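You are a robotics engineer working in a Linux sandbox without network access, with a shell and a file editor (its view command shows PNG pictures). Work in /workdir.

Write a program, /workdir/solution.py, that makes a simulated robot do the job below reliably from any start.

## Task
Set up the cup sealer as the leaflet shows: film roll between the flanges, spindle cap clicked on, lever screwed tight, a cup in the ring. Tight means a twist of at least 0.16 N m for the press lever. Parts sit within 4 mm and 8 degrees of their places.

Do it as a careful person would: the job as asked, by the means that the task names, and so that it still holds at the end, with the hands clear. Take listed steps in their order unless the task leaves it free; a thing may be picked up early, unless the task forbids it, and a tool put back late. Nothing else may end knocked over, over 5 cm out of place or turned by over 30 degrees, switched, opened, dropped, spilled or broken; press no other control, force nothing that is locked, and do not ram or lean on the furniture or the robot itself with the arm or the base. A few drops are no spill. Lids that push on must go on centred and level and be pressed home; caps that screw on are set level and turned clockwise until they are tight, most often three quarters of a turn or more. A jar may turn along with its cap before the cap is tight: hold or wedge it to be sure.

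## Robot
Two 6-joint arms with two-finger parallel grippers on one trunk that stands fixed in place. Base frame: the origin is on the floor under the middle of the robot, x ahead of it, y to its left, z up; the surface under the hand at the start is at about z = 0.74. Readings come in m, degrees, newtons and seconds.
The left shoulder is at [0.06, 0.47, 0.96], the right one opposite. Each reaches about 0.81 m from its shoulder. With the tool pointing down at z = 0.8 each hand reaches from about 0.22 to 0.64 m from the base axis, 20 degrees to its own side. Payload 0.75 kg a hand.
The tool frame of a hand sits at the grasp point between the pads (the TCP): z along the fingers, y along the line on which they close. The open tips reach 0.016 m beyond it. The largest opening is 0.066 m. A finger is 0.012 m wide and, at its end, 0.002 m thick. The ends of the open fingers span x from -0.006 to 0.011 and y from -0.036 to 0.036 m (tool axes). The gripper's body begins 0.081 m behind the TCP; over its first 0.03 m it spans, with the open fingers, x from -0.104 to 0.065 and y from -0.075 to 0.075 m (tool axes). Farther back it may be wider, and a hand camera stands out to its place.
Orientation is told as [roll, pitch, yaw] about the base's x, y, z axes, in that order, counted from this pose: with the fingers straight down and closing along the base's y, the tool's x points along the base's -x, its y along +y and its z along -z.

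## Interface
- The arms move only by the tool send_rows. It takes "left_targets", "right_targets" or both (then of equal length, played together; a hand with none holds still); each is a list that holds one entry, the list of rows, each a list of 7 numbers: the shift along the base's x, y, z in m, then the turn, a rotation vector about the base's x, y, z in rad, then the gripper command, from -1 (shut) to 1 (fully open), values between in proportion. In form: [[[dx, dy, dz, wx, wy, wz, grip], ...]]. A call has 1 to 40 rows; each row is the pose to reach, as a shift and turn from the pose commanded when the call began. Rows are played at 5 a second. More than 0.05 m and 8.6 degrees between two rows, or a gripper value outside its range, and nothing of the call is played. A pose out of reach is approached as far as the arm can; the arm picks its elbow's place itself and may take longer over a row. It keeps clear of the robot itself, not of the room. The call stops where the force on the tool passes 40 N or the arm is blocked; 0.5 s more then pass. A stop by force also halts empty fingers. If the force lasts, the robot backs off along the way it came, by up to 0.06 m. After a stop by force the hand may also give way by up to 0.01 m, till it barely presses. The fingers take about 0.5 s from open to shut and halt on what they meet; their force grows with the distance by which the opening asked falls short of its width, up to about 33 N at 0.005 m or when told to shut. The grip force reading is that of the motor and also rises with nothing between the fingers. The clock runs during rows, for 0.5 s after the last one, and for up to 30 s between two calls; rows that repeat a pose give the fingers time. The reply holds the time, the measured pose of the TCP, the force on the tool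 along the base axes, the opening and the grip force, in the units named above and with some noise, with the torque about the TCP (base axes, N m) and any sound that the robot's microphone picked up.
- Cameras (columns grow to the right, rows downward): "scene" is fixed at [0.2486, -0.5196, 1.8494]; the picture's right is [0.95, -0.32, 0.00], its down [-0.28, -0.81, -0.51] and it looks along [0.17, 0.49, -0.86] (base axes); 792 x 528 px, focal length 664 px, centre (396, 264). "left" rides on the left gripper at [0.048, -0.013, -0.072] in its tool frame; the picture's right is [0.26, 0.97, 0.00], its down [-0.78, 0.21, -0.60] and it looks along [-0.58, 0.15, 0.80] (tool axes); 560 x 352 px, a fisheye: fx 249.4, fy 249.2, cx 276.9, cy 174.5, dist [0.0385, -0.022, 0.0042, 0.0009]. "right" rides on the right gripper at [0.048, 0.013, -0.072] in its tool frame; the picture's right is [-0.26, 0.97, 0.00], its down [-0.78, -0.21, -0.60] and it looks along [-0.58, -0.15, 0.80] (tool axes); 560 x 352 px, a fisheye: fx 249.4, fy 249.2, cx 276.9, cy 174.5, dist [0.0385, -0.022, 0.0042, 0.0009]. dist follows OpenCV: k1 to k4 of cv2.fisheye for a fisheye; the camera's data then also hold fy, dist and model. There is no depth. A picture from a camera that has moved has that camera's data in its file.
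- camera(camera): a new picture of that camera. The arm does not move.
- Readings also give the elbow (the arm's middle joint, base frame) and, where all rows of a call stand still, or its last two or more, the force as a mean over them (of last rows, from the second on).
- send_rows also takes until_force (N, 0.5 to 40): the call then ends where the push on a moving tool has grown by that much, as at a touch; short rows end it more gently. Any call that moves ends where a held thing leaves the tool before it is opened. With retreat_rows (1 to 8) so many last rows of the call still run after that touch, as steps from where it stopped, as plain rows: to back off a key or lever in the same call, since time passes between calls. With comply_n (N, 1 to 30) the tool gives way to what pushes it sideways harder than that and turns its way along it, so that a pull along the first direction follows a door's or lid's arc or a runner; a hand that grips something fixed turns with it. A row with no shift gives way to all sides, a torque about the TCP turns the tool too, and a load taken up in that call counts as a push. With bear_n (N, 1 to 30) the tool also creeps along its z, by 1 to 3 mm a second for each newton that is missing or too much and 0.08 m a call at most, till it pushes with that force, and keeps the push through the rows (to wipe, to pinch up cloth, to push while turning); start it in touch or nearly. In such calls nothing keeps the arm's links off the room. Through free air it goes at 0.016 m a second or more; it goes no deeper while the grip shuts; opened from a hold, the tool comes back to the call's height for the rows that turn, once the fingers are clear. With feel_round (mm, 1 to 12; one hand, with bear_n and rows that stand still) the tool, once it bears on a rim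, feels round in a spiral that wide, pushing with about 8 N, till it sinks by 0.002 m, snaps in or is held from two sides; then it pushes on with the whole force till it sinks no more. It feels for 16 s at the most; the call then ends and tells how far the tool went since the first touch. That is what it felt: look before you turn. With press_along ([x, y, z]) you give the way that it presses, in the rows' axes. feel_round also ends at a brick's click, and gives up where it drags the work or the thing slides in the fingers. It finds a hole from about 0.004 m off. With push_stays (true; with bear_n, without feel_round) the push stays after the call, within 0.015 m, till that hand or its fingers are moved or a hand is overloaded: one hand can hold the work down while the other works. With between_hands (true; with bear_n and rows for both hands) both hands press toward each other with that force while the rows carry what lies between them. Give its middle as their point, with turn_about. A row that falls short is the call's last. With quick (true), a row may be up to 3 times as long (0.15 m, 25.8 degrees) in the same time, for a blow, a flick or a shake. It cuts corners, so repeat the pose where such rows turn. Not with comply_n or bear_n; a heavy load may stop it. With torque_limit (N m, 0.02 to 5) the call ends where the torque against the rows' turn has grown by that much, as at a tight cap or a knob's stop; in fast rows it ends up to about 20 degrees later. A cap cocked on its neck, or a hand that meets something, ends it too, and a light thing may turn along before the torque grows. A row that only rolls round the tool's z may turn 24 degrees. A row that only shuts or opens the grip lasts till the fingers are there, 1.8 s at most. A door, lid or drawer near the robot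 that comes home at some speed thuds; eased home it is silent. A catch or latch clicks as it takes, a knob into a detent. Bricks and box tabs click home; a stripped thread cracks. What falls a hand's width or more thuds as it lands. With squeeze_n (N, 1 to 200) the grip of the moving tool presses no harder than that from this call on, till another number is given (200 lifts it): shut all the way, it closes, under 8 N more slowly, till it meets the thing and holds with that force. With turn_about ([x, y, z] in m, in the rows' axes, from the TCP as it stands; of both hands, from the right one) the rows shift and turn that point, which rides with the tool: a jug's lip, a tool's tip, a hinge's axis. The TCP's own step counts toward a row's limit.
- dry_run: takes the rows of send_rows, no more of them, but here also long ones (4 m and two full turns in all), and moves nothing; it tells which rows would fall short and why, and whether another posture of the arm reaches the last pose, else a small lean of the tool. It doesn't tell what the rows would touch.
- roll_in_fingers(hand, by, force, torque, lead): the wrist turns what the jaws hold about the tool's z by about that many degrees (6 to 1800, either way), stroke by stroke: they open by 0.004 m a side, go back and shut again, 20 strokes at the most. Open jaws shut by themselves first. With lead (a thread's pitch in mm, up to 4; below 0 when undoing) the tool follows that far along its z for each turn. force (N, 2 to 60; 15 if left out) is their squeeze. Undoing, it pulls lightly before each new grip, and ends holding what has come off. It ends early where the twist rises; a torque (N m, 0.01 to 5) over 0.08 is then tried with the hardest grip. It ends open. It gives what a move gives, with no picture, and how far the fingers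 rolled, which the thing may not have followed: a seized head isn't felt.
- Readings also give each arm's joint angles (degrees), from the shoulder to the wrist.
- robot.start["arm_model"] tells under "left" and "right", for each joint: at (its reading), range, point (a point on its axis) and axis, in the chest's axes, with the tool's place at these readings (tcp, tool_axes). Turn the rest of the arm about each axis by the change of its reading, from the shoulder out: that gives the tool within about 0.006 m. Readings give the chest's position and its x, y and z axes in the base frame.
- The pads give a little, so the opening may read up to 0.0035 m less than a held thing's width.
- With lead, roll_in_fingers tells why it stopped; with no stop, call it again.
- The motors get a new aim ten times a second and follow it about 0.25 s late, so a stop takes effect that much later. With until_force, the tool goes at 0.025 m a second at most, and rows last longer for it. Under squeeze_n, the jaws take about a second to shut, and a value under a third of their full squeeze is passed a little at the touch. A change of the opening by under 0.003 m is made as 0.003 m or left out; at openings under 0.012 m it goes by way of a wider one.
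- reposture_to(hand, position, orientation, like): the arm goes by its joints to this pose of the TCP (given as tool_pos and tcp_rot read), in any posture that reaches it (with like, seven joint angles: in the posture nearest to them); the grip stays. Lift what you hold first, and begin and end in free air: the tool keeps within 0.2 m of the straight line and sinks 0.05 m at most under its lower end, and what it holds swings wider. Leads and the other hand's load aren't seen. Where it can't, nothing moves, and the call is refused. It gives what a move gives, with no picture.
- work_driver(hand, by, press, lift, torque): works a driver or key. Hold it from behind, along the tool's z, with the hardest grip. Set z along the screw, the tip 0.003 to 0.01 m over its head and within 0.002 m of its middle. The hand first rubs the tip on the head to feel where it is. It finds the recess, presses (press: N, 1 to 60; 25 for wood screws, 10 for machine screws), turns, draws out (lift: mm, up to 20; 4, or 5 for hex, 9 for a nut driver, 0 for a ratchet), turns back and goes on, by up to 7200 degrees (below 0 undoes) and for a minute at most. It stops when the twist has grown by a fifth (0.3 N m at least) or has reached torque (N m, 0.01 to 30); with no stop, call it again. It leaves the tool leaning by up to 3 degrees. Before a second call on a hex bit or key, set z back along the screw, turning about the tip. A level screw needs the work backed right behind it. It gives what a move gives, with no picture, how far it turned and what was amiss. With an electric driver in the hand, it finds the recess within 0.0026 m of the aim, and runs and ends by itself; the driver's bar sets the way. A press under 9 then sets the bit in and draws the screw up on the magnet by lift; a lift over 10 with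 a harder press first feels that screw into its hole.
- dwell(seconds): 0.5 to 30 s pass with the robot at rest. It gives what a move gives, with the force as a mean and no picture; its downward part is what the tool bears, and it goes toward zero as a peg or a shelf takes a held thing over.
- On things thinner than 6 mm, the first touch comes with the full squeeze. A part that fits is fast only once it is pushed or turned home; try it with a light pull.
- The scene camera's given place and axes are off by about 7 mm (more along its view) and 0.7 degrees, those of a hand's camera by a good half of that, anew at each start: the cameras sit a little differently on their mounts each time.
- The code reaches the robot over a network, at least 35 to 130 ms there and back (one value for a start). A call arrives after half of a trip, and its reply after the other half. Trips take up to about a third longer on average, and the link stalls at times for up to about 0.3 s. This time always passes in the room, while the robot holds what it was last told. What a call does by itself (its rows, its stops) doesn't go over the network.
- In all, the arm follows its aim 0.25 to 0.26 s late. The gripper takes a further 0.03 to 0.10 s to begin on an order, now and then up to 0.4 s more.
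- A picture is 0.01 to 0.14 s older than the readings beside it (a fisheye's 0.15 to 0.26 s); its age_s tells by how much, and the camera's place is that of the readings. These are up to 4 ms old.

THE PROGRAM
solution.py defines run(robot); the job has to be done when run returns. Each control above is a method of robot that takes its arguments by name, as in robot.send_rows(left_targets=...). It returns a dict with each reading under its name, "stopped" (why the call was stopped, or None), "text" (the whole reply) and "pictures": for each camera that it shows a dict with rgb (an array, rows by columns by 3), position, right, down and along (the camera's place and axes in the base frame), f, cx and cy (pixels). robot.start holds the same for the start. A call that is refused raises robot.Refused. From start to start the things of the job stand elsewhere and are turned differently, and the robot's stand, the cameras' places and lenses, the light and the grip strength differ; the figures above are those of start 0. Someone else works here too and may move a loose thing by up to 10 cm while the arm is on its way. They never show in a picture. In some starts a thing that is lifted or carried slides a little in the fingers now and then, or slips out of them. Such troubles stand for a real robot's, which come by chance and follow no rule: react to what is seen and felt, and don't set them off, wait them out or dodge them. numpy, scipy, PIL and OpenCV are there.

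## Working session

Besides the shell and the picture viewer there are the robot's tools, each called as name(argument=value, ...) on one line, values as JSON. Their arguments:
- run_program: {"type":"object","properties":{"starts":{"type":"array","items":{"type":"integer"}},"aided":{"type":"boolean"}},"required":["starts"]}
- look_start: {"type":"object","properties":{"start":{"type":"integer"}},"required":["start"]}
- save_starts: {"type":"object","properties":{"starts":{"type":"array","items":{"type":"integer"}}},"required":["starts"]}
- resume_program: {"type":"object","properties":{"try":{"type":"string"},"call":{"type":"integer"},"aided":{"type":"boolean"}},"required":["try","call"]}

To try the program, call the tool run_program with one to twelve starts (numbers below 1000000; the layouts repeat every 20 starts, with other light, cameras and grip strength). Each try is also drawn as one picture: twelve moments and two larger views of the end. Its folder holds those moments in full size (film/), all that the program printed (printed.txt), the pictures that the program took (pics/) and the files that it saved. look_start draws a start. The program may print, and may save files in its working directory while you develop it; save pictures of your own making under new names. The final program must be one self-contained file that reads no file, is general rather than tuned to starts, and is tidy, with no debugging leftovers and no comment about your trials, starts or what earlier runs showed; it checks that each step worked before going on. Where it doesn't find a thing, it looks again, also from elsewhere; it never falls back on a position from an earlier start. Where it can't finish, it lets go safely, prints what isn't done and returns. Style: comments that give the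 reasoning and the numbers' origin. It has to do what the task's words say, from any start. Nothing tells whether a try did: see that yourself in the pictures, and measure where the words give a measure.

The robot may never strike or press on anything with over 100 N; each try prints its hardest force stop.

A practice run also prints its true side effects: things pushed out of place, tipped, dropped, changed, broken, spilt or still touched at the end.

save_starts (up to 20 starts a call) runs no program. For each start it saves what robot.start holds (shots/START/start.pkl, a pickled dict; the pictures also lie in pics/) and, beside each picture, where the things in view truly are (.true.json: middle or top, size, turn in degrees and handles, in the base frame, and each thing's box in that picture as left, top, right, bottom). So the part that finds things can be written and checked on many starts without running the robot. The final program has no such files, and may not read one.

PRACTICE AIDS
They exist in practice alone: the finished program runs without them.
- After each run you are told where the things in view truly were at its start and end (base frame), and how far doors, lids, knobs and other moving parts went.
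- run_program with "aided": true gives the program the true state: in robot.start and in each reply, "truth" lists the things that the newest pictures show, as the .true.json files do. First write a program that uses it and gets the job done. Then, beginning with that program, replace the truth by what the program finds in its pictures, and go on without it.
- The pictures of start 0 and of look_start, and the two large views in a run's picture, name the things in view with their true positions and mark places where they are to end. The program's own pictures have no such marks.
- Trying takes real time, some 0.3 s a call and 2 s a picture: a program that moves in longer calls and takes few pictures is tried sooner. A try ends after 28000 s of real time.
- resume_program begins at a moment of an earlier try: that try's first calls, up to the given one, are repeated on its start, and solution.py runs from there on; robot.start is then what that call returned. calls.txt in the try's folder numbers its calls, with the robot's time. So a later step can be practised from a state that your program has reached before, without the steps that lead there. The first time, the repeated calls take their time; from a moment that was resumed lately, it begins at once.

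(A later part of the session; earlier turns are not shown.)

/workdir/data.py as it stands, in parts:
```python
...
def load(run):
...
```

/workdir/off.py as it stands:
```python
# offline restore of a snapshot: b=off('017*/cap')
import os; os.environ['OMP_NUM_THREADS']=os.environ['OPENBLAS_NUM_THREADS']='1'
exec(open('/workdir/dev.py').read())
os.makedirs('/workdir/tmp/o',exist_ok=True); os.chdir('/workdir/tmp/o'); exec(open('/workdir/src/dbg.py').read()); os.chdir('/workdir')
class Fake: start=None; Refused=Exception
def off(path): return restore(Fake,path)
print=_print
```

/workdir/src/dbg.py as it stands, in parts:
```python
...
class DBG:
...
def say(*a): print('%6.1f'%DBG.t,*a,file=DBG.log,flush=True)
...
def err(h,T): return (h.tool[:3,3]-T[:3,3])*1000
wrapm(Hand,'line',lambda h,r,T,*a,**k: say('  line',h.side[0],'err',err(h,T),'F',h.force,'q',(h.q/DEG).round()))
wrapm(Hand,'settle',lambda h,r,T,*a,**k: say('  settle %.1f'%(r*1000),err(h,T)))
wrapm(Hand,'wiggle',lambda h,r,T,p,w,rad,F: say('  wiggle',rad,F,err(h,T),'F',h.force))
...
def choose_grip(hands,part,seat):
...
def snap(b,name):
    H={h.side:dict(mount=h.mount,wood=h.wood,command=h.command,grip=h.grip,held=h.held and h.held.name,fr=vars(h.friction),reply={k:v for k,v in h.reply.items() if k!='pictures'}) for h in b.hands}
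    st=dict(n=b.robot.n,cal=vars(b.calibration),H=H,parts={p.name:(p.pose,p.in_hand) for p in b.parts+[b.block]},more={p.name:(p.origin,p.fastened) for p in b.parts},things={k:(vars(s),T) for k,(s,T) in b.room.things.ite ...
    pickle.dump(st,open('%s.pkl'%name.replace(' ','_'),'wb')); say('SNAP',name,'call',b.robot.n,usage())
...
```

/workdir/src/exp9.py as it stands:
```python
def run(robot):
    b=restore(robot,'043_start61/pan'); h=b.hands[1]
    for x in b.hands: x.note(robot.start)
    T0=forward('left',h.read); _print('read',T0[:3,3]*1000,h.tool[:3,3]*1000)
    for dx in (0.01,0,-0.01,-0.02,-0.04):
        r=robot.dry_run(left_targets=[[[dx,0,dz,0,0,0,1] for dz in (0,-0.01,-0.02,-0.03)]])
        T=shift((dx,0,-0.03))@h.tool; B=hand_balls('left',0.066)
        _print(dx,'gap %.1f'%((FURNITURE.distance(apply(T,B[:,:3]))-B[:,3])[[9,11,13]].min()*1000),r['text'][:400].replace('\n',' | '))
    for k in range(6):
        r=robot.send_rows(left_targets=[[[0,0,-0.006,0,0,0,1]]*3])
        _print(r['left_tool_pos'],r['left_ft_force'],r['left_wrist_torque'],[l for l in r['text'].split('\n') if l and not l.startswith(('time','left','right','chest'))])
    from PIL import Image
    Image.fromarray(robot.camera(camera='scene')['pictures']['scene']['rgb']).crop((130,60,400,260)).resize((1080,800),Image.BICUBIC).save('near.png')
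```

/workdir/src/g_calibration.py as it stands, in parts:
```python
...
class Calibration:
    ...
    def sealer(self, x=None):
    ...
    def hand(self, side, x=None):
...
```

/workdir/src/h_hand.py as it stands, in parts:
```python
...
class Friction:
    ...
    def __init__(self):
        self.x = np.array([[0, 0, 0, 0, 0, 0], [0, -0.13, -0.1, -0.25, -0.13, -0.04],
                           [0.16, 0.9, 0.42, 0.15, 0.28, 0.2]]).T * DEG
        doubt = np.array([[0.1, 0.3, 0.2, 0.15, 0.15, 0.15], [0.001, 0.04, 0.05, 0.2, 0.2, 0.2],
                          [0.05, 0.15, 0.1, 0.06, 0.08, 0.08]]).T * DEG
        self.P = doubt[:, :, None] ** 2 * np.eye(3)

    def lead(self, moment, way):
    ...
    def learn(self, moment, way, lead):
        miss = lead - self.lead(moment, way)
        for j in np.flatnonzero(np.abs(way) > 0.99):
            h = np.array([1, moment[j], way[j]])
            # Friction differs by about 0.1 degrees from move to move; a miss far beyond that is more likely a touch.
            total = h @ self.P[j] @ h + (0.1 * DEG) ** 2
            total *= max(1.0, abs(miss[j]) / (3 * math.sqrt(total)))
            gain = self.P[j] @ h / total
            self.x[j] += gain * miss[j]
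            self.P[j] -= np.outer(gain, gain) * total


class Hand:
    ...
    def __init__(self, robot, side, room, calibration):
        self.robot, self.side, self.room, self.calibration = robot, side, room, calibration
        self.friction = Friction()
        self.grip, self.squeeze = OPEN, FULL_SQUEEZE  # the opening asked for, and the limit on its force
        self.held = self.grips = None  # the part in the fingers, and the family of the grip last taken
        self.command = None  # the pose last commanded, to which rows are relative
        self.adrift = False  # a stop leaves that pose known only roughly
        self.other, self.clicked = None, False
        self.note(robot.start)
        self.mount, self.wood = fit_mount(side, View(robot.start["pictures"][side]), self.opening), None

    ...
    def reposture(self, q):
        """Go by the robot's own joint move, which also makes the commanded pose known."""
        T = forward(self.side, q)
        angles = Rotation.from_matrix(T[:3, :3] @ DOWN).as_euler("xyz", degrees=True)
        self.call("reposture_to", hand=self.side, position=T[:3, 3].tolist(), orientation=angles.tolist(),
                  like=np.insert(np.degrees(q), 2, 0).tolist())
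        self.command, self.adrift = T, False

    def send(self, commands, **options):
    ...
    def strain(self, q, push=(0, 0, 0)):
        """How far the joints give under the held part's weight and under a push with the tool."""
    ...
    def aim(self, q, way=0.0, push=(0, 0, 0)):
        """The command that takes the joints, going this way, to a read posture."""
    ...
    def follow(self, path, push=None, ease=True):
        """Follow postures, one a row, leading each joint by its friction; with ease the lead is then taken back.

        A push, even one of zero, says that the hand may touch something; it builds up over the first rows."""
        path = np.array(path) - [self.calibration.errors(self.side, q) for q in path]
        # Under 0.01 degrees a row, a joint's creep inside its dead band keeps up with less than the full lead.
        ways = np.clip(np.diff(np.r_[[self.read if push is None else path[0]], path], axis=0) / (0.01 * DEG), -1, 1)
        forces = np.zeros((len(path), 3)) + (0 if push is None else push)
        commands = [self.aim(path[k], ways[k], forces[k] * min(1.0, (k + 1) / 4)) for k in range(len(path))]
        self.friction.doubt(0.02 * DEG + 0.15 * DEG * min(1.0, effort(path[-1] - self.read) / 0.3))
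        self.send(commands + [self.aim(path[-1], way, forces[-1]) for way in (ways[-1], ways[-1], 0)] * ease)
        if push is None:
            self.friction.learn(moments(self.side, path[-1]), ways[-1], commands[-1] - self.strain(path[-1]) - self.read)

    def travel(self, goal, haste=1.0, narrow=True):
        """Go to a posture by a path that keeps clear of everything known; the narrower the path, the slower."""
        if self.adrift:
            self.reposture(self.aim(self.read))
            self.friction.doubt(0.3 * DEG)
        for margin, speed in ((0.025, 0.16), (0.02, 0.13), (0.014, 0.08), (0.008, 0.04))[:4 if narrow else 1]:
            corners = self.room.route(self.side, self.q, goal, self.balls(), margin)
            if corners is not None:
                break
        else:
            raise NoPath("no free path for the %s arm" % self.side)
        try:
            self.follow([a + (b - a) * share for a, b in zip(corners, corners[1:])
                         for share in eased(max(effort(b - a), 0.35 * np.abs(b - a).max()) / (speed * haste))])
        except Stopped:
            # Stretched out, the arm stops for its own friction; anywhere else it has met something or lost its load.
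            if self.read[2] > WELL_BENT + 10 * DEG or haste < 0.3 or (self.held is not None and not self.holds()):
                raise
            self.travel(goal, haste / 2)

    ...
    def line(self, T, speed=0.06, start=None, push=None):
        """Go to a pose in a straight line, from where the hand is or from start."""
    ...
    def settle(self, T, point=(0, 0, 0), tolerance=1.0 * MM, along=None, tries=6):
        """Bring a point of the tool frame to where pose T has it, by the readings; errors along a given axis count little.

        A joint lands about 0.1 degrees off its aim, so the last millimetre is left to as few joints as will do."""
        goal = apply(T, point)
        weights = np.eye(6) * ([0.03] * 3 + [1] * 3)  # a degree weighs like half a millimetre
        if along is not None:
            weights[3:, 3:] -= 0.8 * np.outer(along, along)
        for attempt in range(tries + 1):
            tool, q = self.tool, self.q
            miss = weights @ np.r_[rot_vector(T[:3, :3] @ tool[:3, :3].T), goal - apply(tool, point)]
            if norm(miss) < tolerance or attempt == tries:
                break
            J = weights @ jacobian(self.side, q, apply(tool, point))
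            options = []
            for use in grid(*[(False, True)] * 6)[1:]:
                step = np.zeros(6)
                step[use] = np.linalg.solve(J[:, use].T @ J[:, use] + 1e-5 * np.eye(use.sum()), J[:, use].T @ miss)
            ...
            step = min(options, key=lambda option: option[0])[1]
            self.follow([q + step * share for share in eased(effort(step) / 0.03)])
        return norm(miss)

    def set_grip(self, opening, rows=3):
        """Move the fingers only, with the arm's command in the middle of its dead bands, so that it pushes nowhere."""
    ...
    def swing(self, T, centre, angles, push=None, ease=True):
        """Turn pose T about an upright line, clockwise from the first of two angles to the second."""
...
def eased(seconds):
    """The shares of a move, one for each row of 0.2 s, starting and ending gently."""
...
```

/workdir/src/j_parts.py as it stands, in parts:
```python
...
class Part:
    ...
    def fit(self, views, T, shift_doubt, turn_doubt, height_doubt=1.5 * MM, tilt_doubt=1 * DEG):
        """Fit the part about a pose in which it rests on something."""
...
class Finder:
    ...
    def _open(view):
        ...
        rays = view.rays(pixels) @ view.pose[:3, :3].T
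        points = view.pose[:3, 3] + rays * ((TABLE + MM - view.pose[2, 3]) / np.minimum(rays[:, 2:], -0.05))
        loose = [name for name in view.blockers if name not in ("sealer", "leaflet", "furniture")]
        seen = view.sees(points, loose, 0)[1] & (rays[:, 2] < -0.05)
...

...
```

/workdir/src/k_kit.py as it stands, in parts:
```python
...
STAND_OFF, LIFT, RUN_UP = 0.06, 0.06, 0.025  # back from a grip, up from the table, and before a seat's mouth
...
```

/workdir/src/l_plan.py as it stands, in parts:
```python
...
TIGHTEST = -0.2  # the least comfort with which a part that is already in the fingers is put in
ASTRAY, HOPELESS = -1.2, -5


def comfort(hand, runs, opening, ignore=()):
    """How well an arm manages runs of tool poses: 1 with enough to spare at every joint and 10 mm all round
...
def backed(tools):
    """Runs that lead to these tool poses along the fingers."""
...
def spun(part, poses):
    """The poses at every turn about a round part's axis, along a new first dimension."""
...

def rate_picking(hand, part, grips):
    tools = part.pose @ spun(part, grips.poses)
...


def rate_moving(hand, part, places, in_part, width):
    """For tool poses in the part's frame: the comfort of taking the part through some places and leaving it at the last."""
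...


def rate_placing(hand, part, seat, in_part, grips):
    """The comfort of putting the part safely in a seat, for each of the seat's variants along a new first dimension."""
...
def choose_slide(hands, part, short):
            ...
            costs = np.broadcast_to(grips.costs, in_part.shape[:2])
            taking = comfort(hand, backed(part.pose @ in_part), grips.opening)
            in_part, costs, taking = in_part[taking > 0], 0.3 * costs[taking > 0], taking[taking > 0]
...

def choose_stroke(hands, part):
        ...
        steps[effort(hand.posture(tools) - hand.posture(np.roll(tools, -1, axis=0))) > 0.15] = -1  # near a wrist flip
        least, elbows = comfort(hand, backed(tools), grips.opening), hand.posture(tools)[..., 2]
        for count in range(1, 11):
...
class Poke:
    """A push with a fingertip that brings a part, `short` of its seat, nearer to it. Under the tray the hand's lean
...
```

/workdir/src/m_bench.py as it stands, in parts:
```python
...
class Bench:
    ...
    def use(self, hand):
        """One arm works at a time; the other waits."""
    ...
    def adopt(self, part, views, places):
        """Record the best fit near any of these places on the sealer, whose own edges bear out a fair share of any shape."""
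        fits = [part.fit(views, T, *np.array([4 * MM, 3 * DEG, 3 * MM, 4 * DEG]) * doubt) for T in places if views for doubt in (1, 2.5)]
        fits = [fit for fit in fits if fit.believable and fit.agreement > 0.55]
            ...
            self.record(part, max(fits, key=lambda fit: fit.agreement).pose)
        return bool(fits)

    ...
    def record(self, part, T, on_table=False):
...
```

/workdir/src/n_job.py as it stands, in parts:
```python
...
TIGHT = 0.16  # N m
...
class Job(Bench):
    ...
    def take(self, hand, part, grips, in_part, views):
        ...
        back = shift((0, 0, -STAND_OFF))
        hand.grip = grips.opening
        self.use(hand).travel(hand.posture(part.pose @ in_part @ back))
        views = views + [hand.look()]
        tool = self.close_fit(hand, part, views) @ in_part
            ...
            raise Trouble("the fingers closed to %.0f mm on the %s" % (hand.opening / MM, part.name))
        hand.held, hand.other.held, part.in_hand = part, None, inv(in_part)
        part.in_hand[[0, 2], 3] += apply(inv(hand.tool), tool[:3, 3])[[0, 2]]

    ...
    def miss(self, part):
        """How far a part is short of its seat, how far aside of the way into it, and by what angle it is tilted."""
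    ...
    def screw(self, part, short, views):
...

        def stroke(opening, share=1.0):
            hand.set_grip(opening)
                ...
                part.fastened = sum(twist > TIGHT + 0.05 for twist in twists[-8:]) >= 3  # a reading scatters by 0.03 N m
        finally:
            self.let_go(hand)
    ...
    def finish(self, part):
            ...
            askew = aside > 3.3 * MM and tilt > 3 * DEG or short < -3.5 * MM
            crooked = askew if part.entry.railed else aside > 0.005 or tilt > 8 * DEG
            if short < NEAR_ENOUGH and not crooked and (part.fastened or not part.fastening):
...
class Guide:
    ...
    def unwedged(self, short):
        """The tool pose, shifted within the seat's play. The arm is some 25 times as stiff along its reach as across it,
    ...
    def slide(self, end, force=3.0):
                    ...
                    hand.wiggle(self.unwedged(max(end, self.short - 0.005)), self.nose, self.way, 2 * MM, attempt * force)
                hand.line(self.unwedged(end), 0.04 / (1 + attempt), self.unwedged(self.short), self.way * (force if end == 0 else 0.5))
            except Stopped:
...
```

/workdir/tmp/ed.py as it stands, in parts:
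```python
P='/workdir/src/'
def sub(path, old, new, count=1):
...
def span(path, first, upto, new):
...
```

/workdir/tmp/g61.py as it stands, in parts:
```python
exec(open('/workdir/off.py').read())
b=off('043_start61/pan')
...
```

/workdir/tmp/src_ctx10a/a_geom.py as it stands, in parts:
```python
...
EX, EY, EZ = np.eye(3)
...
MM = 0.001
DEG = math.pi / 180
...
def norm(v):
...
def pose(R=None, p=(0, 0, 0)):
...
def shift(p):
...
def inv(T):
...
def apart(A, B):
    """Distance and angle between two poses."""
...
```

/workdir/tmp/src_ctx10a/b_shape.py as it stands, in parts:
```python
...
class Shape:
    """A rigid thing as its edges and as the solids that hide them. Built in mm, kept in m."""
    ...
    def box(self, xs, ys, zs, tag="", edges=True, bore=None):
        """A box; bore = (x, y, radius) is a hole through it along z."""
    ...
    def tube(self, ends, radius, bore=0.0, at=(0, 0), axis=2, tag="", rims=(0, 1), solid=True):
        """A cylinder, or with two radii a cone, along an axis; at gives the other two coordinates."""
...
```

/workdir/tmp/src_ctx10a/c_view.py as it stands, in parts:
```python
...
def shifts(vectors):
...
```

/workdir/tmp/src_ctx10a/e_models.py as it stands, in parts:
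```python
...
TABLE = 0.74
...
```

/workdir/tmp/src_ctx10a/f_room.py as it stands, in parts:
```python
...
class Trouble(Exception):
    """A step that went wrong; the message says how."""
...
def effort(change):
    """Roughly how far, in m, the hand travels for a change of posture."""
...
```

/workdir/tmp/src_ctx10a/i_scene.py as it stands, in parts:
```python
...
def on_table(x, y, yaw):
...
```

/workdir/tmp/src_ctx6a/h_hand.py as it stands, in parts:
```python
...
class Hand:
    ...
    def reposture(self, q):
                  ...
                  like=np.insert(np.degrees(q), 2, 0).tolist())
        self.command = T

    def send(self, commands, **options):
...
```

```bash
cd /workdir; awk '/===== pan/,/===== ring/' runs/043_start60/log.txt | grep -E "choose|poke|slide|MEASURE|tuck|ROUTE|handover" | cut -c1-170; cat > tmp/g62.py <<'E'
exec(open('/workdir/off.py').read())
import sys
def furn(g):
    F=(Shape().box((190, 1500), (-1500, 1500), (600, TABLE / MM), edges=False).box((-250, 180+g), (-595, 595), (790-g, 838+g), edges=False))
    for _y in (-470, 470): F.tube((838, 865), 105, at=(60, _y), rims=()).tube((865, 1010), 65, at=(60, _y), rims=())
    return F
for snapn in ('043_start60/pan','043_start61/pan'):
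  for g in (0,3,6):
    b=off(snapn); DBG.on=False; b.room.things['furniture']=(furn(g),np.eye(4)); p=b.P['pan']
    r=choose_grip(b.hands,p,p.entry); h=r[1]
    rat=rate_placing(h,p,p.entry,r[3][None,None],r[2])[:,0,0]
    out=[]
    for v in (1,2,3):
        T=b.calibration.sealer()@p.entry.places[v]; b.record(p,T); short=b.miss(p)[0]
        k=max((Poke(x,p,short) for x in b.hands),key=lambda k:k.merit); out.append('%.0f->%.0f %.2f'%(short*1000,k.end*1000,k.rating))
    print(snapn,g,'%.2f'%r[0],p.grips.index(r[2]),r[3][:3,2],rat*100,out,flush=True)
E
python3 tmp/g62.py
```

```text
 803.6 choose pan 0.59 left 1 p [ -2.6 -48.   21.7] z [ 0.3  0.  -1. ]
 827.6 choose pan 0.58 left 1 p [ -2.6 -48.   21.7] z [ 0.3  0.  -1. ]
 859.4  slide to 0.0: short 0.8
 864.8 choose pan 0.75 left 0 p [-52.7   0.   35.8] z [ 0.2  0.  -1. ]
 867.8 choose pan 0.75 left 0 p [-52.7   0.   35.8] z [ 0.2  0.  -1. ]
 890.0   ROUTE margin 0.02 None
 890.0   ROUTE margin 0.014 5
 957.5  tuck [-1.5  0.5  1.9]
 959.1  slide to 36.0: short 35.1
 973.7 MEASURE pan short 35.6 aside 1.0 tilt 0.8
 973.7 poke pan right merit -0.40 rating 0.50 short 36 end 21 [ 0.2  0.  -1. ] [ 0.2 -0.  -1. ]
 973.7 poke pan left merit -0.13 rating 0.57 short 36 end 14 [ 0.2 -0.1 -1. ] [ 0.3 -0.2 -0.9]
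1013.8 MEASURE pan short 11.6 aside 1.1 tilt 1.8
1013.8 poke pan right merit 1.04 rating 1.04 short 12 end 0 [ 0.1  0.9 -0.5] [ 0.1  0.9 -0.5]
1013.8 poke pan left merit 0.44 rating 0.44 short 12 end 0 [ 0.  -0.9 -0.5] [ 0.  -0.9 -0.5]
1067.3 MEASURE pan short -0.5 aside 1.0 tilt 1.1
043_start60/pan 0 -2.18 1 [ 0.   0.5 -0.9] [-205.5 -205.7 -205.7 -206. ] ['29->7 0.44', '39->16 0.52', '48->21 0.42']
043_start60/pan 3 -2.18 1 [ 0.   0.5 -0.9] [-205.5 -205.7 -205.7 -206. ] ['29->0 0.71', '39->16 0.40', '48->7 0.05']
043_start60/pan 6 -2.18 1 [ 0.   0.5 -0.9] [-205.5 -205.7 -205.7 -206. ] ['29->0 0.62', '39->16 0.19', '48->0 -0.22']
043_start61/pan 0 0.47 0 [ 0.  0. -1.] [-123.6 -118.   -42.3   42.9] ['29->15 0.65', '39->23 0.65', '48->14 0.61']
043_start61/pan 3 0.47 0 [ 0.  0. -1.] [-123.6 -118.   -42.3   42.9] ['29->0 0.73', '39->16 0.43', '48->14 0.38']
043_start61/pan 6 0.47 0 [ 0.  0. -1.] [-123.6 -118.   -42.3   42.9] ['29->0 0.68', '39->23 0.40', '48->14 0.09']
```

```bash
cd /workdir; awk '($1>235 && $1<300) || ($1>570 && $1<650)' runs/043_start75/log.txt | grep -v "fit f" | cut -c1-150; grep -h " settle" runs/04[03]_start*/log.txt | awk '{print int($3)}' | sort -n | uniq -c | tr '\n' ';'
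```

```text
 236.2   line l err [ 0.8  1.5 -0.5] F [-1.8  3.7 -0.8] q [ 58.  48.  51. -95.  62. 100.]
 237.6   settle 0.4 [0.7 0.4 0.1]
 240.6   line l err [-1.2  0.7  4.8] F [-6.5 10.7 -1.2] q [ 56.  51.  44. -94.  59.  97.]
 243.3   settle 1.3 [-1.1  0.1 -0.5]
 247.1   TEXT stopped in row 8 (left hand): the force on the tool passed its limit at 52 N (the readings are from after the stop); the commanded pose 
 254.8   wiggle 0.002 3.0 [-2.4 -3.6 -0.5] F [  8.  -13.4   0.1]
 256.6   TEXT stopped in row 6 (left hand): the force on the tool passed its limit at 40 N (the readings are from after the stop); the commanded pose 
 256.6 PRINT inner flange: the left arm was stopped: stopped in row 6 (left hand): the force on the tool passed its limit at 40 N (the readings are fr
 257.8   grip 3.1 force 33.2
 259.1   grip 16.2 force 0.0
 262.2   line l err [  1.8  -1.3 -11.9] F [ 1.4 -1.1 -0.8] q [ 60.  38.  71. -99.  62. 112.]
 273.0   travel l [ -0. -24.  96.  -0. 108.  -0.] err [-0.2 -1.2  0.3 -0.1 -0.4  0.7]
 280.4   travel r [ 42.  32.  51.  -7.  46. -62.] err [ 0.   0.2 -0.4  0.1  0.2  0. ]
 290.2   travel r [  58.   39.   50.  -68.   45. -145.] err [ 0.  -0.1 -0.3  0.5  0.2 -0.3]
 290.2   adopt f057 48 best agree 0.81 share 0.81 colour 0.91 support 220 [ 616.8   36.  1053.9]
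 290.2 FIND find_in_seat inner flange True [ 616.8   36.  1053.9] [  0.9 100.   -1.5]
 573.2   travel l [ -0. -24.  96.  -0. 108.  -0.] err [-0.1  0.3 -0.2  0.3 -0.2 -0.2]
 573.2   HOLD True turn [0.1 0.2 0.1] shift [-0.4  0.2  0.1]
 576.3   line r err [-0.3  0.6  1.2] F [ 0.3 -0.2 -0.8] q [ 34.  41.  73. 148.  35. 112.]
 577.7   settle 0.8 [ 0.5  0.3 -0.3]
 580.6   line r err [ 1.9 -0.8  1.4] F [-1.5 -2.5 -3.1] q [ 35.  42.  69. 148.  33. 112.]
 580.6  enter True depth 9.1
 582.4   TEXT stopped in row 6 (right hand): the force on the tool passed its limit at 40 N (the readings are from after the stop); the commanded pose
 590.1   wiggle 0.002 3.0 [ 6.9 -6.2  1.6] F [10.7  2.   2.3]
 592.3   TEXT stopped in row 8 (right hand): the force on the tool passed its limit at 51 N (the readings are from after the stop); the commanded pose
 592.3 PRINT outer flange: the right arm was stopped: stopped in row 8 (right hand): the force on the tool passed its limit at 51 N (the readings are 
 595.5   line r err [ 0.  -1.  -8.1] F [ 2.5  1.3 -1.9] q [ 32.  40.  75. 146.  36. 113.]
 599.1   travel r [ 30.  50.  69. 149.  59.  87.] err [-0.1 -0.3 -0.7 -0.2  0.1  0.1]
 606.3   travel l [39. 28. 64. 29. 24. 89.] err [-0.1 -0.2  0.1 -0.1  0.1  0.2]
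 610.2   travel l [ 29.  25.  65.  55.  33. 140.] err [-0.   0.4 -0.2  0.1  0.3  0. ]
 617.3   travel l [ -0. -24.  96.  -0. 108.  -0.] err [ 0.5 -0.7  0.3 -0.1 -0.3  0.3]
 617.3   HOLD True turn [ 0.5 -9.8  0.5] shift [ 0.7 -0.  -7. ]
 620.6   line r err [-1.7  1.5  0.5] F [-1.2 -0.7  0.2] q [ 36.  53.  64. 166.  58.  76.]
 621.9   settle 0.4 [ 0.1  0.4 -0. ]
 624.9   line r err [0.5 1.6 0.3] F [-4.1 -2.9 -0.5] q [ 37.  55.  59. 167.  55.  75.]
 624.9  enter True depth 11.6
 626.9   line r err [ 1.5  0.1 -0.1] F [-4.2 -7.1 -1.9] q [ 38.  57.  56. 168.  53.  74.]
 626.9  slide to 12.6: short 12.5
 628.0   grip 35.8 force 29.8
 629.4   grip 48.7 force 0.0
 632.1   line r err [ 2.6  1.3 -9.3] F [ 1.8  0.8 -1.5] q [ 37.  51.  75. 168.  66.  72.]
 636.2   travel r [ 22.  39.  70. 113.  56.  60.] err [ 0.   0.3  0.2  0.   0.  -0.3]
 636.2 MEASURE outer flange short 14.4 aside 1.6 tilt 1.7
 636.2 slide outer flange 1.09 to 0 right 1 p [-3.8  1.4 20.9] z [ 0.5 -0.2 -0.9]
 641.5   travel r [ 29.  37.  80. 130.  46. 125.] err [-0.1  0.1  0.   0.1  0.1  0.1]
 644.1   line r err [-2.   1.2  2.3] F [-5.7 -2.9 -0.1] q [ 31.  42.  69. 128.  41. 130.]
 645.4   settle 0.8 [ 0.6 -0.1  0.3]
 648.5   line r err [ 1.6 -0.4 -2.3] F [ 5.9  3.8 -1.2] q [ 32.  47.  60. 124.  37. 134.]
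 649.9   settle 1.4 [-0.1  0.1  1.3]
    485 0;    304 1;      4 2;      1 3;      1 4;      1 7;      1 20;      1 21;      1 23;      1 24;      1 25;      1 32;      1 39;      1 47;      1 130;
```

```bash
cd /workdir; grep -E -B3 -A3 " settle (4|7|130|47)\." runs/04[03]_start*/log.txt | grep -v "fit f" | cut -c1-170 | head -36; ls runs | grep -E "04[12]"
```

```text
runs/040_start40/log.txt-1296.1   travel l [ 23.  36. 145. 115.  77. 144.] err [-0.1  0.5 -0.1  0.1 -0.1  0. ]
runs/040_start40/log.txt-1299.6   line l err [ 2.5  7.3 -3.3] F [-6.8 19.3 -2.5] q [ 34.  40. 138. 127.  75. 146.]
runs/040_start40/log.txt:1304.0   settle 7.8 [ 2.7  6.8 -2.5]
runs/040_start40/log.txt-1305.3   TEXT stopped in row 4 (left hand): the force on the tool passed its limit at 45 N (the readings are from after the stop); the commanded 
runs/040_start40/log.txt-1305.3 PRINT pan: the left arm was stopped: stopped in row 4 (left hand): the force on the tool passed its limit at 45 N (the readings are from a
runs/040_start40/log.txt-1308.1   line l err [0.4 3.  1.3] F [ 0.9 -1.   1.5] q [ 21.  37. 144. 114.  77. 144.]
--
runs/043_start61/log.txt- 968.3   travel l [ 13. -13. 154.   2.  40.  49.] err [-1.8 -2.2 -0.1  1.8  3.  -3.9]
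runs/043_start61/log.txt- 970.9   line l err [-9.4  2.6  4.2] F [-0.5  0.2 -3.3] q [ 12.  -6. 156.   3.  32.  46.]
runs/043_start61/log.txt: 975.9   settle 4.4 [-4.2 -0.4  0.8]
runs/043_start61/log.txt- 977.5   line l err [-4.6 -0.1 16.3] F [-0.8  0.   4.4] q [ 13.  -2. 156.   3.  27.  45.]
runs/043_start61/log.txt- 983.0   settle 21.5 [-9.7 -0.9 18.8]
--
runs/043_start61/log.txt-1021.1   settle 24.8 [-21.4  11.3  17. ]
runs/043_start61/log.txt-1022.1   line l err [-20.1  12.   40.9] F [ 2.9 -1.2 -6.1] q [  8.  -8. 154.   4.  41.  42.]
runs/043_start61/log.txt:1023.7   settle 47.3 [-19.8  12.3  41. ]
runs/043_start61/log.txt-1025.5 PRINT pan: the fingers closed to 0 mm on the pan | take<pick<bring<install
runs/043_start61/log.txt-1028.4   line l err [ 6.6 15.7 24.3] F [2.3 1.3 0. ] q [  1. -16. 136.  -1.  82.  39.]
runs/043_start61/log.txt-1031.2   travel l [  8. -21. 127.  26.  87.  47.] err [-1.8  6.8 -7.5 -1.2  7.6  4.6]
--
runs/043_start61/log.txt-1067.5   settle 32.7 [-24.6  17.4  45. ]
runs/043_start61/log.txt-1068.5   line l err [-24.9  19.7  69.4] F [ 0.1 -0.2  3.4] q [  5. -15. 153.   4.  50.  40.]
runs/043_start61/log.txt:1077.0   settle 130.5 [-38.1  38.5 118.4]
runs/043_start61/log.txt-1079.1 PRINT pan: the fingers closed to 0 mm on the pan | take<pick<bring<install
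runs/043_start61/log.txt-1079.1 PRINT giving up on the pan; not done: pan, ring, cup, lever | install<install<run
runs/043_start61/log.txt-1081.6   travel l [ -0. -24.  96.  -0. 108.  -0.] err [  2.   24.4 -14.7 -11.4  17.9  13.7]
```

```bash
cd /workdir; cat > tmp/fr.py <<'E'
import pickle,glob,numpy as np
np.set_printoptions(precision=2,suppress=True,linewidth=200)
X=[]
for f in glob.glob('/workdir/runs/04[03]_start*/*.pkl')+glob.glob('/workdir/runs/036_start*/*.pkl'):
    if 'hold' in f: continue
    st=pickle.load(open(f,'rb'))
    for s in ('left','right'): X.append(np.degrees(st['H'][s]['fr']['x']))
X=np.array(X); print(len(X))
for k,n in enumerate(('sag','slope','band')):
    print(n,'min',X[:,:,k].min(0),'max',X[:,:,k].max(0),'sd',X[:,:,k].std(0))
E
python3 tmp/fr.py; grep -h "  travel" runs/04[03]_start*/log.txt | grep -v "^$" | python3 -c "
import sys,re,numpy as np
E=[]
for l in sys.stdin:
    e=np.array(re.findall(r'err \[(.*)\]',l)[0].split(),float); E.append(np.linalg.norm(np.radians(e)*(0.6,0.6,0.45,0.2,0.25,0.15))*1000)
E=np.array(E); print(len(E),np.percentile(E,[50,90,99,99.5]),np.sort(E)[-40:].round())"
```

```text
500
sag min [-0.39 -0.51 -0.61 -0.64 -0.49 -1.09] max [0.44 0.96 0.61 0.9  0.43 0.62] sd [0.12 0.26 0.18 0.16 0.14 0.19]
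slope min [ 0.   -0.27 -0.16 -0.82 -0.62 -0.46] max [ 0.   -0.11 -0.04 -0.02  0.05  0.3 ] sd [0.   0.03 0.02 0.11 0.11 0.12]
band min [ 0.08  0.66  0.19 -0.03  0.11 -0.02] max [0.2  1.29 0.55 0.28 0.39 0.36] sd [0.02 0.1  0.06 0.05 0.05 0.06]
1752 [ 3.61603412  6.76030692 32.09334618 55.17439123] [ 11.  11.  12.  12.  12.  12.  13.  13.  14.  14.  14.  15.  16.  18.
  18.  20.  21.  22.  24.  25.  27.  30.  34.  35.  35.  38.  41.  42.
  46.  48.  54.  58.  61.  66.  67.  87.  91. 101. 128. 297.]
```

```bash
cd /workdir; grep "  travel" runs/04[03]_start*/log.txt | grep -v start61 | python3 -c "
import sys,re,numpy as np
for l in sys.stdin:
    e=np.array(re.findall(r'err \[(.*)\]',l)[0].split(),float); E=np.linalg.norm(np.radians(e)*(0.6,0.6,0.45,0.2,0.25,0.15))*1000
    if E>11.5: print('%.0f'%E,l.strip()[:150])"; cp -r src tmp/src_ctx11a; cat tmp/ed.py
```

```text
18 runs/040_start40/log.txt:1321.7   travel l [ -0. -24.  96.  -0. 108.  -0.] err [ 1.4 -0.8 -0.8  0.3 -0.3  1. ]
13 runs/040_start45/log.txt: 434.7   travel r [  0. -24.  96.   0. 108.   0.] err [-0.7 -0.9  0.3  0.7 -0.3 -1.1]
14 runs/040_start51/log.txt: 273.4   travel l [ -0. -24.  96.  -0. 108.  -0.] err [-0.5 -1.2  0.1 -0.3 -0.4  0.9]
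12 runs/040_start51/log.txt: 545.7   travel r [ 30.  48.  71. 151.  59.  85.] err [-0.1 -1.   0.5 -0.5 -0.3  0.6]
12 runs/040_start54/log.txt: 275.1   travel l [ -0. -24.  96.  -0. 108.  -0.] err [ 0.2 -1.1  0.2 -0.4 -0.2  1.3]
15 runs/043_start68/log.txt: 725.0   travel r [  18.   27.   56.   34.   63. -105.] err [-0.3  0.8 -1.5  0.   0.6 -0.1]
12 runs/043_start70/log.txt: 276.4   travel l [ -0. -24.  96.  -0. 108.  -0.] err [-0.3 -1.   0.3  0.2 -0.6  0.2]
13 runs/043_start75/log.txt: 273.0   travel l [ -0. -24.  96.  -0. 108.  -0.] err [-0.2 -1.2  0.3 -0.1 -0.4  0.7]
16 runs/043_start75/log.txt: 456.8   travel r [45. 32. 52.  2. 42. 45.] err [-0.1  0.9 -1.5 -0.1  1.   0.1]
P='/workdir/src/'
def sub(path, old, new, count=1):
    s=open(P+path).read(); assert s.count(old)>=1, (path, old); open(P+path,'w').write(s.replace(old,new,count))
def span(path, first, upto, new):
    s=open(P+path).read(); a=s.index(first); b=s.index(upto,a+1) if upto else len(s); open(P+path,'w').write(s[:a]+new+s[b:])
```

```bash
cd /workdir; cat > tmp/e1.py <<'E'
exec(open('/workdir/tmp/ed.py').read())
# friction bounds
sub('h_hand.py','''        self.P = doubt[:, :, None] ** 2 * np.eye(3)
''','''        self.P, self.bounds = doubt[:, :, None] ** 2 * np.eye(3), (self.x - 6 * doubt, self.x + 6 * doubt)
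''')
sub('h_hand.py','''            self.P[j] -= np.outer(gain, gain) * total
''','''            self.P[j] -= np.outer(gain, gain) * total
        self.x = np.clip(self.x, *self.bounds)
''')
sub('h_hand.py','''commands[-1] - self.strain(path[-1]) - self.read)
''','''commands[-1] - self.strain(path[-1]) - self.read)
            # Friction doesn't explain so wide a miss; the robot may have cut the command short to keep clear of itself.
            self.adrift |= effort(path[-1] - self.read) > 0.015
''')
sub('h_hand.py','''        self.adrift = False  # a stop leaves that pose known only roughly
''','''        self.adrift = False  # a stop leaves that pose known only roughly
        self.missed = []  # the tool poses of grips that have failed
''')
sub('h_hand.py','''        self.command, self.adrift = T, False
''','''        self.command = T
''')
sub('h_hand.py','''        if self.adrift:
            self.reposture(self.aim(self.read))
''','''        if self.adrift:
            self.adrift = False
            self.reposture(self.aim(self.read))
''')
sub('h_hand.py','''            if norm(miss) < tolerance or attempt == tries:
                break
''','''            if attempt and norm(miss) > 0.01:
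                raise Trouble("something holds the %s hand back" % self.side)
            if norm(miss) < tolerance or attempt == tries:
                return
''')
sub('h_hand.py','''eased(effort(step) / 0.03)])
        return norm(miss)
''','''eased(effort(step) / 0.03)])
''')
sub('dbg.py',"""say('  settle %.1f'%(r*1000),err(h,T))""","""say('  settle',err(h,T))""")
sub('dbg.py',"""fr=vars(h.friction)""","""fr=vars(h.friction),missed=h.missed""")
# grips that have failed
span('l_plan.py','def rate_picking','def rate_moving','''def rate_taking(hand, tools, opening):
    """The comfort of going in to these grips. Those within 15 mm and 20 degrees of one that has failed are a last resort."""
    rating = comfort(hand, backed(tools), opening)
    for missed in hand.missed:
        off = inv(missed) @ tools
        alike = (np.linalg.norm(off[..., :3, 3], axis=-1) < 0.015) & (np.minimum(off[..., 2, 2], np.abs(off[..., 1, 1])) > 0.94)
        rating[alike] = np.minimum(rating[alike], LAST_RESORT)
    return rating


def rate_picking(hand, part, grips):
    tools = part.pose @ spun(part, grips.poses)
    lifted = shifts(np.outer((0.5, 1), EZ * LIFT)) @ tools[..., None, :, :]
    # The command leads the hand by up to 8 mm, and the robot won't follow one that meets its own platform.
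    led = comfort(hand, shift(-0.008 * EX) @ backed(tools), grips.opening, set(hand.room.things) - {"furniture"})
    return np.min([rate_taking(hand, tools, grips.opening), comfort(hand, lifted, grips.width, (part.name,)),
                   np.maximum(led, LAST_RESORT)], axis=0)


''')
sub('l_plan.py','''ASTRAY, HOPELESS = -1.2, -5
''','''LAST_RESORT, ASTRAY, HOPELESS = 0.05, -1.2, -5
''')
sub('l_plan.py','taking = comfort(hand, backed(part.pose @ in_part), grips.opening)','taking = rate_taking(hand, part.pose @ in_part, grips.opening)')
sub('l_plan.py','least, elbows = comfort(hand, backed(tools), grips.opening)','least, elbows = rate_taking(hand, tools, grips.opening)')
sub('n_job.py','''        hand.grip = grips.opening
        self.use(hand).travel(''','''        hand.grip = grips.opening
        hand.missed.append(part.pose @ in_part)  # until it has worked
        self.use(hand).travel(''')
sub('n_job.py','''        hand.held, hand.other.held, part.in_hand = part, None, inv(in_part)
''','''        hand.missed.pop()
        hand.held, hand.other.held, part.in_hand = part, None, inv(in_part)
''')
# lever
span('n_job.py','        def stroke(opening, share=1.0):','        finally:','''        def stroke(opening, end):
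            hand.set_grip(opening)
            if opening == 0 and abs(hand.opening - grips.width) > 0.004:
                raise Trouble("the fingers have missed the %s" % part.name)
            hand.swing(start, centre, (0, end), np.zeros(3), ease=False)
            torque = hand.torque(centre)
            hand.set_grip(grips.width + 0.013, 2)
            hand.swing(start, centre, (end, 0))
            return torque

        try:
            idle, twists, end = np.mean([stroke(grips.width + 0.013, angle) for _ in range(4)]), [], angle
            turns = short / (1.5 * MM)  # that is its pitch; three more turns allow for slip and for the doubt in `short`
            while turns > -3 and not part.fastened:
                twists.append(stroke(0.0, end) - idle)
                turns -= end / (2 * math.pi)
                tight = [twist > TIGHT + 0.05 for twist in twists[-8:]]  # a reading scatters by 0.03 N m
                part.fastened = sum(tight) >= 3
                # Slipping pads catch on the handle's ribs only every 20 degrees or so, so the last strokes
                # end at different places until one of these is hit.
                if not tight[-1] and (turns < 0 or max(twists[-3:]) > 0.6 * TIGHT):
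                    end = angle - min(4 * DEG, 0.1 * angle) * (len(twists) % 6)
''')
sub('n_job.py','crooked = askew if part.entry.railed else aside > 0.005 or tilt > 8 * DEG','crooked = askew if part.entry.railed else tilt > 8 * DEG  # once in, the round parts have no room to stray aside')
sub('n_job.py','hand.line(self.unwedged(end), 0.04 / (1 + attempt)','hand.line(self.unwedged(end), 0.03 / (1 + attempt)')
span('m_bench.py','        fits = [part.fit(views, T, *np.array([4 * MM, 3 * DEG','        return bool(fits)','''        fits = [(part.fit(views, T, *np.array([4 * MM, 3 * DEG, 3 * MM, 4 * DEG]) * doubt), T)
                for T in places if views for doubt in (1, 2.5)]
        fits = [(fit.agreement - 6 * apart(fit.pose, T)[0], fit.pose) for fit, T in fits if fit.believable and fit.agreement > 0.55]
        if fits:
            self.record(part, max(fits, key=lambda item: item[0])[1])
''')
sub('m_bench.py','''"""Record the best fit near any of these places on the sealer, whose own edges bear out a fair share of any shape."""''','''"""Record the best fit near any of these places on the sealer. The sealer's own edges bear out a fair share
        of any shape, so a fit has to be the better the farther it strays."""''')
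E
python3 tmp/e1.py; sed -i 's/vars(h.friction).update(d\[.fr.\]); h.announce()/vars(h.friction).update(d["fr"]); h.missed=d.get("missed",[]); h.announce()/' src/dbg.py; cat dev.py; ./build.sh src/dbg.py
cat > tmp/g63.py <<'E'
exec(open('/workdir/off.py').read())
import time
b=off('043_start61/pan'); DBG.on=False; p=b.P['pan']
b.record(p,on_table(0.272,0.457,37*DEG))
for k in range(4):
    t=time.time(); r=choose_grip(b.hands,p,p.entry); T=p.pose@r[3]
    print('%.2f'%r[0],r[1].side,p.grips.index(r[2]),T[:3,3]*1000,T[:3,2]*100,'%.1f s'%(time.time()-t)); r[1].missed.append(T)
E
python3 tmp/g63.py
```

```text
# dev helpers: loads src modules into this namespace
import pickle,json,sys,os,time,glob
for f in ['head']+sorted(os.path.basename(p)[:-3] for p in glob.glob('/workdir/src/[a-z]_*.py')):
    exec(compile(open(f'/workdir/src/{f}.py').read(),f'/workdir/src/{f}.py','exec'))
from PIL import Image, ImageDraw
from mont import mont
np.set_printoptions(precision=4,suppress=True,linewidth=170)
def overlay(view,items,scale=2,crop=None,flip=True,ignore=()):
    im=cv2.resize(view.rgb,None,fx=scale,fy=scale,interpolation=cv2.INTER_CUBIC).copy()
    cols=[(0,255,0),(255,0,255),(0,255,255),(255,255,0),(255,60,60),(80,120,255)]
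    allp=[]
    for i,(shape,M) in enumerate(items):
        o=Outline(view,shape,M,ignore); allp.append(o.pixels)
        for p in o.pixels:
            q=(p+.5)*scale-.5
            cv2.circle(im,(int(q[0]*16),int(q[1]*16)),12,cols[i%6],-1,cv2.LINE_AA,4)
    I=Image.fromarray(im)
    if crop=='auto':
        p=np.concatenate(allp)
        if len(p): c=(p.min(0)+p.max(0))/2; w=max((p.max(0)-p.min(0)).max()/2+12,30); crop=(c[0]-w,c[1]-w,c[0]+w,c[1]+w)
        else: crop=None
    if crop is not None: I=I.crop([int(c*scale) for c in crop])
    return I.rotate(180) if flip and view.dist is not None else I
0.07 left 0 [231.3 426.3 776. ] [   0.    0. -100.] 0.2 s
0.07 left 0 [231.3 426.3 776. ] [   0.    0. -100.] 0.2 s
0.07 left 0 [231.3 426.3 776. ] [   0.    0. -100.] 0.2 s
0.07 left 0 [231.3 426.3 776. ] [   0.    0. -100.] 0.2 s
```

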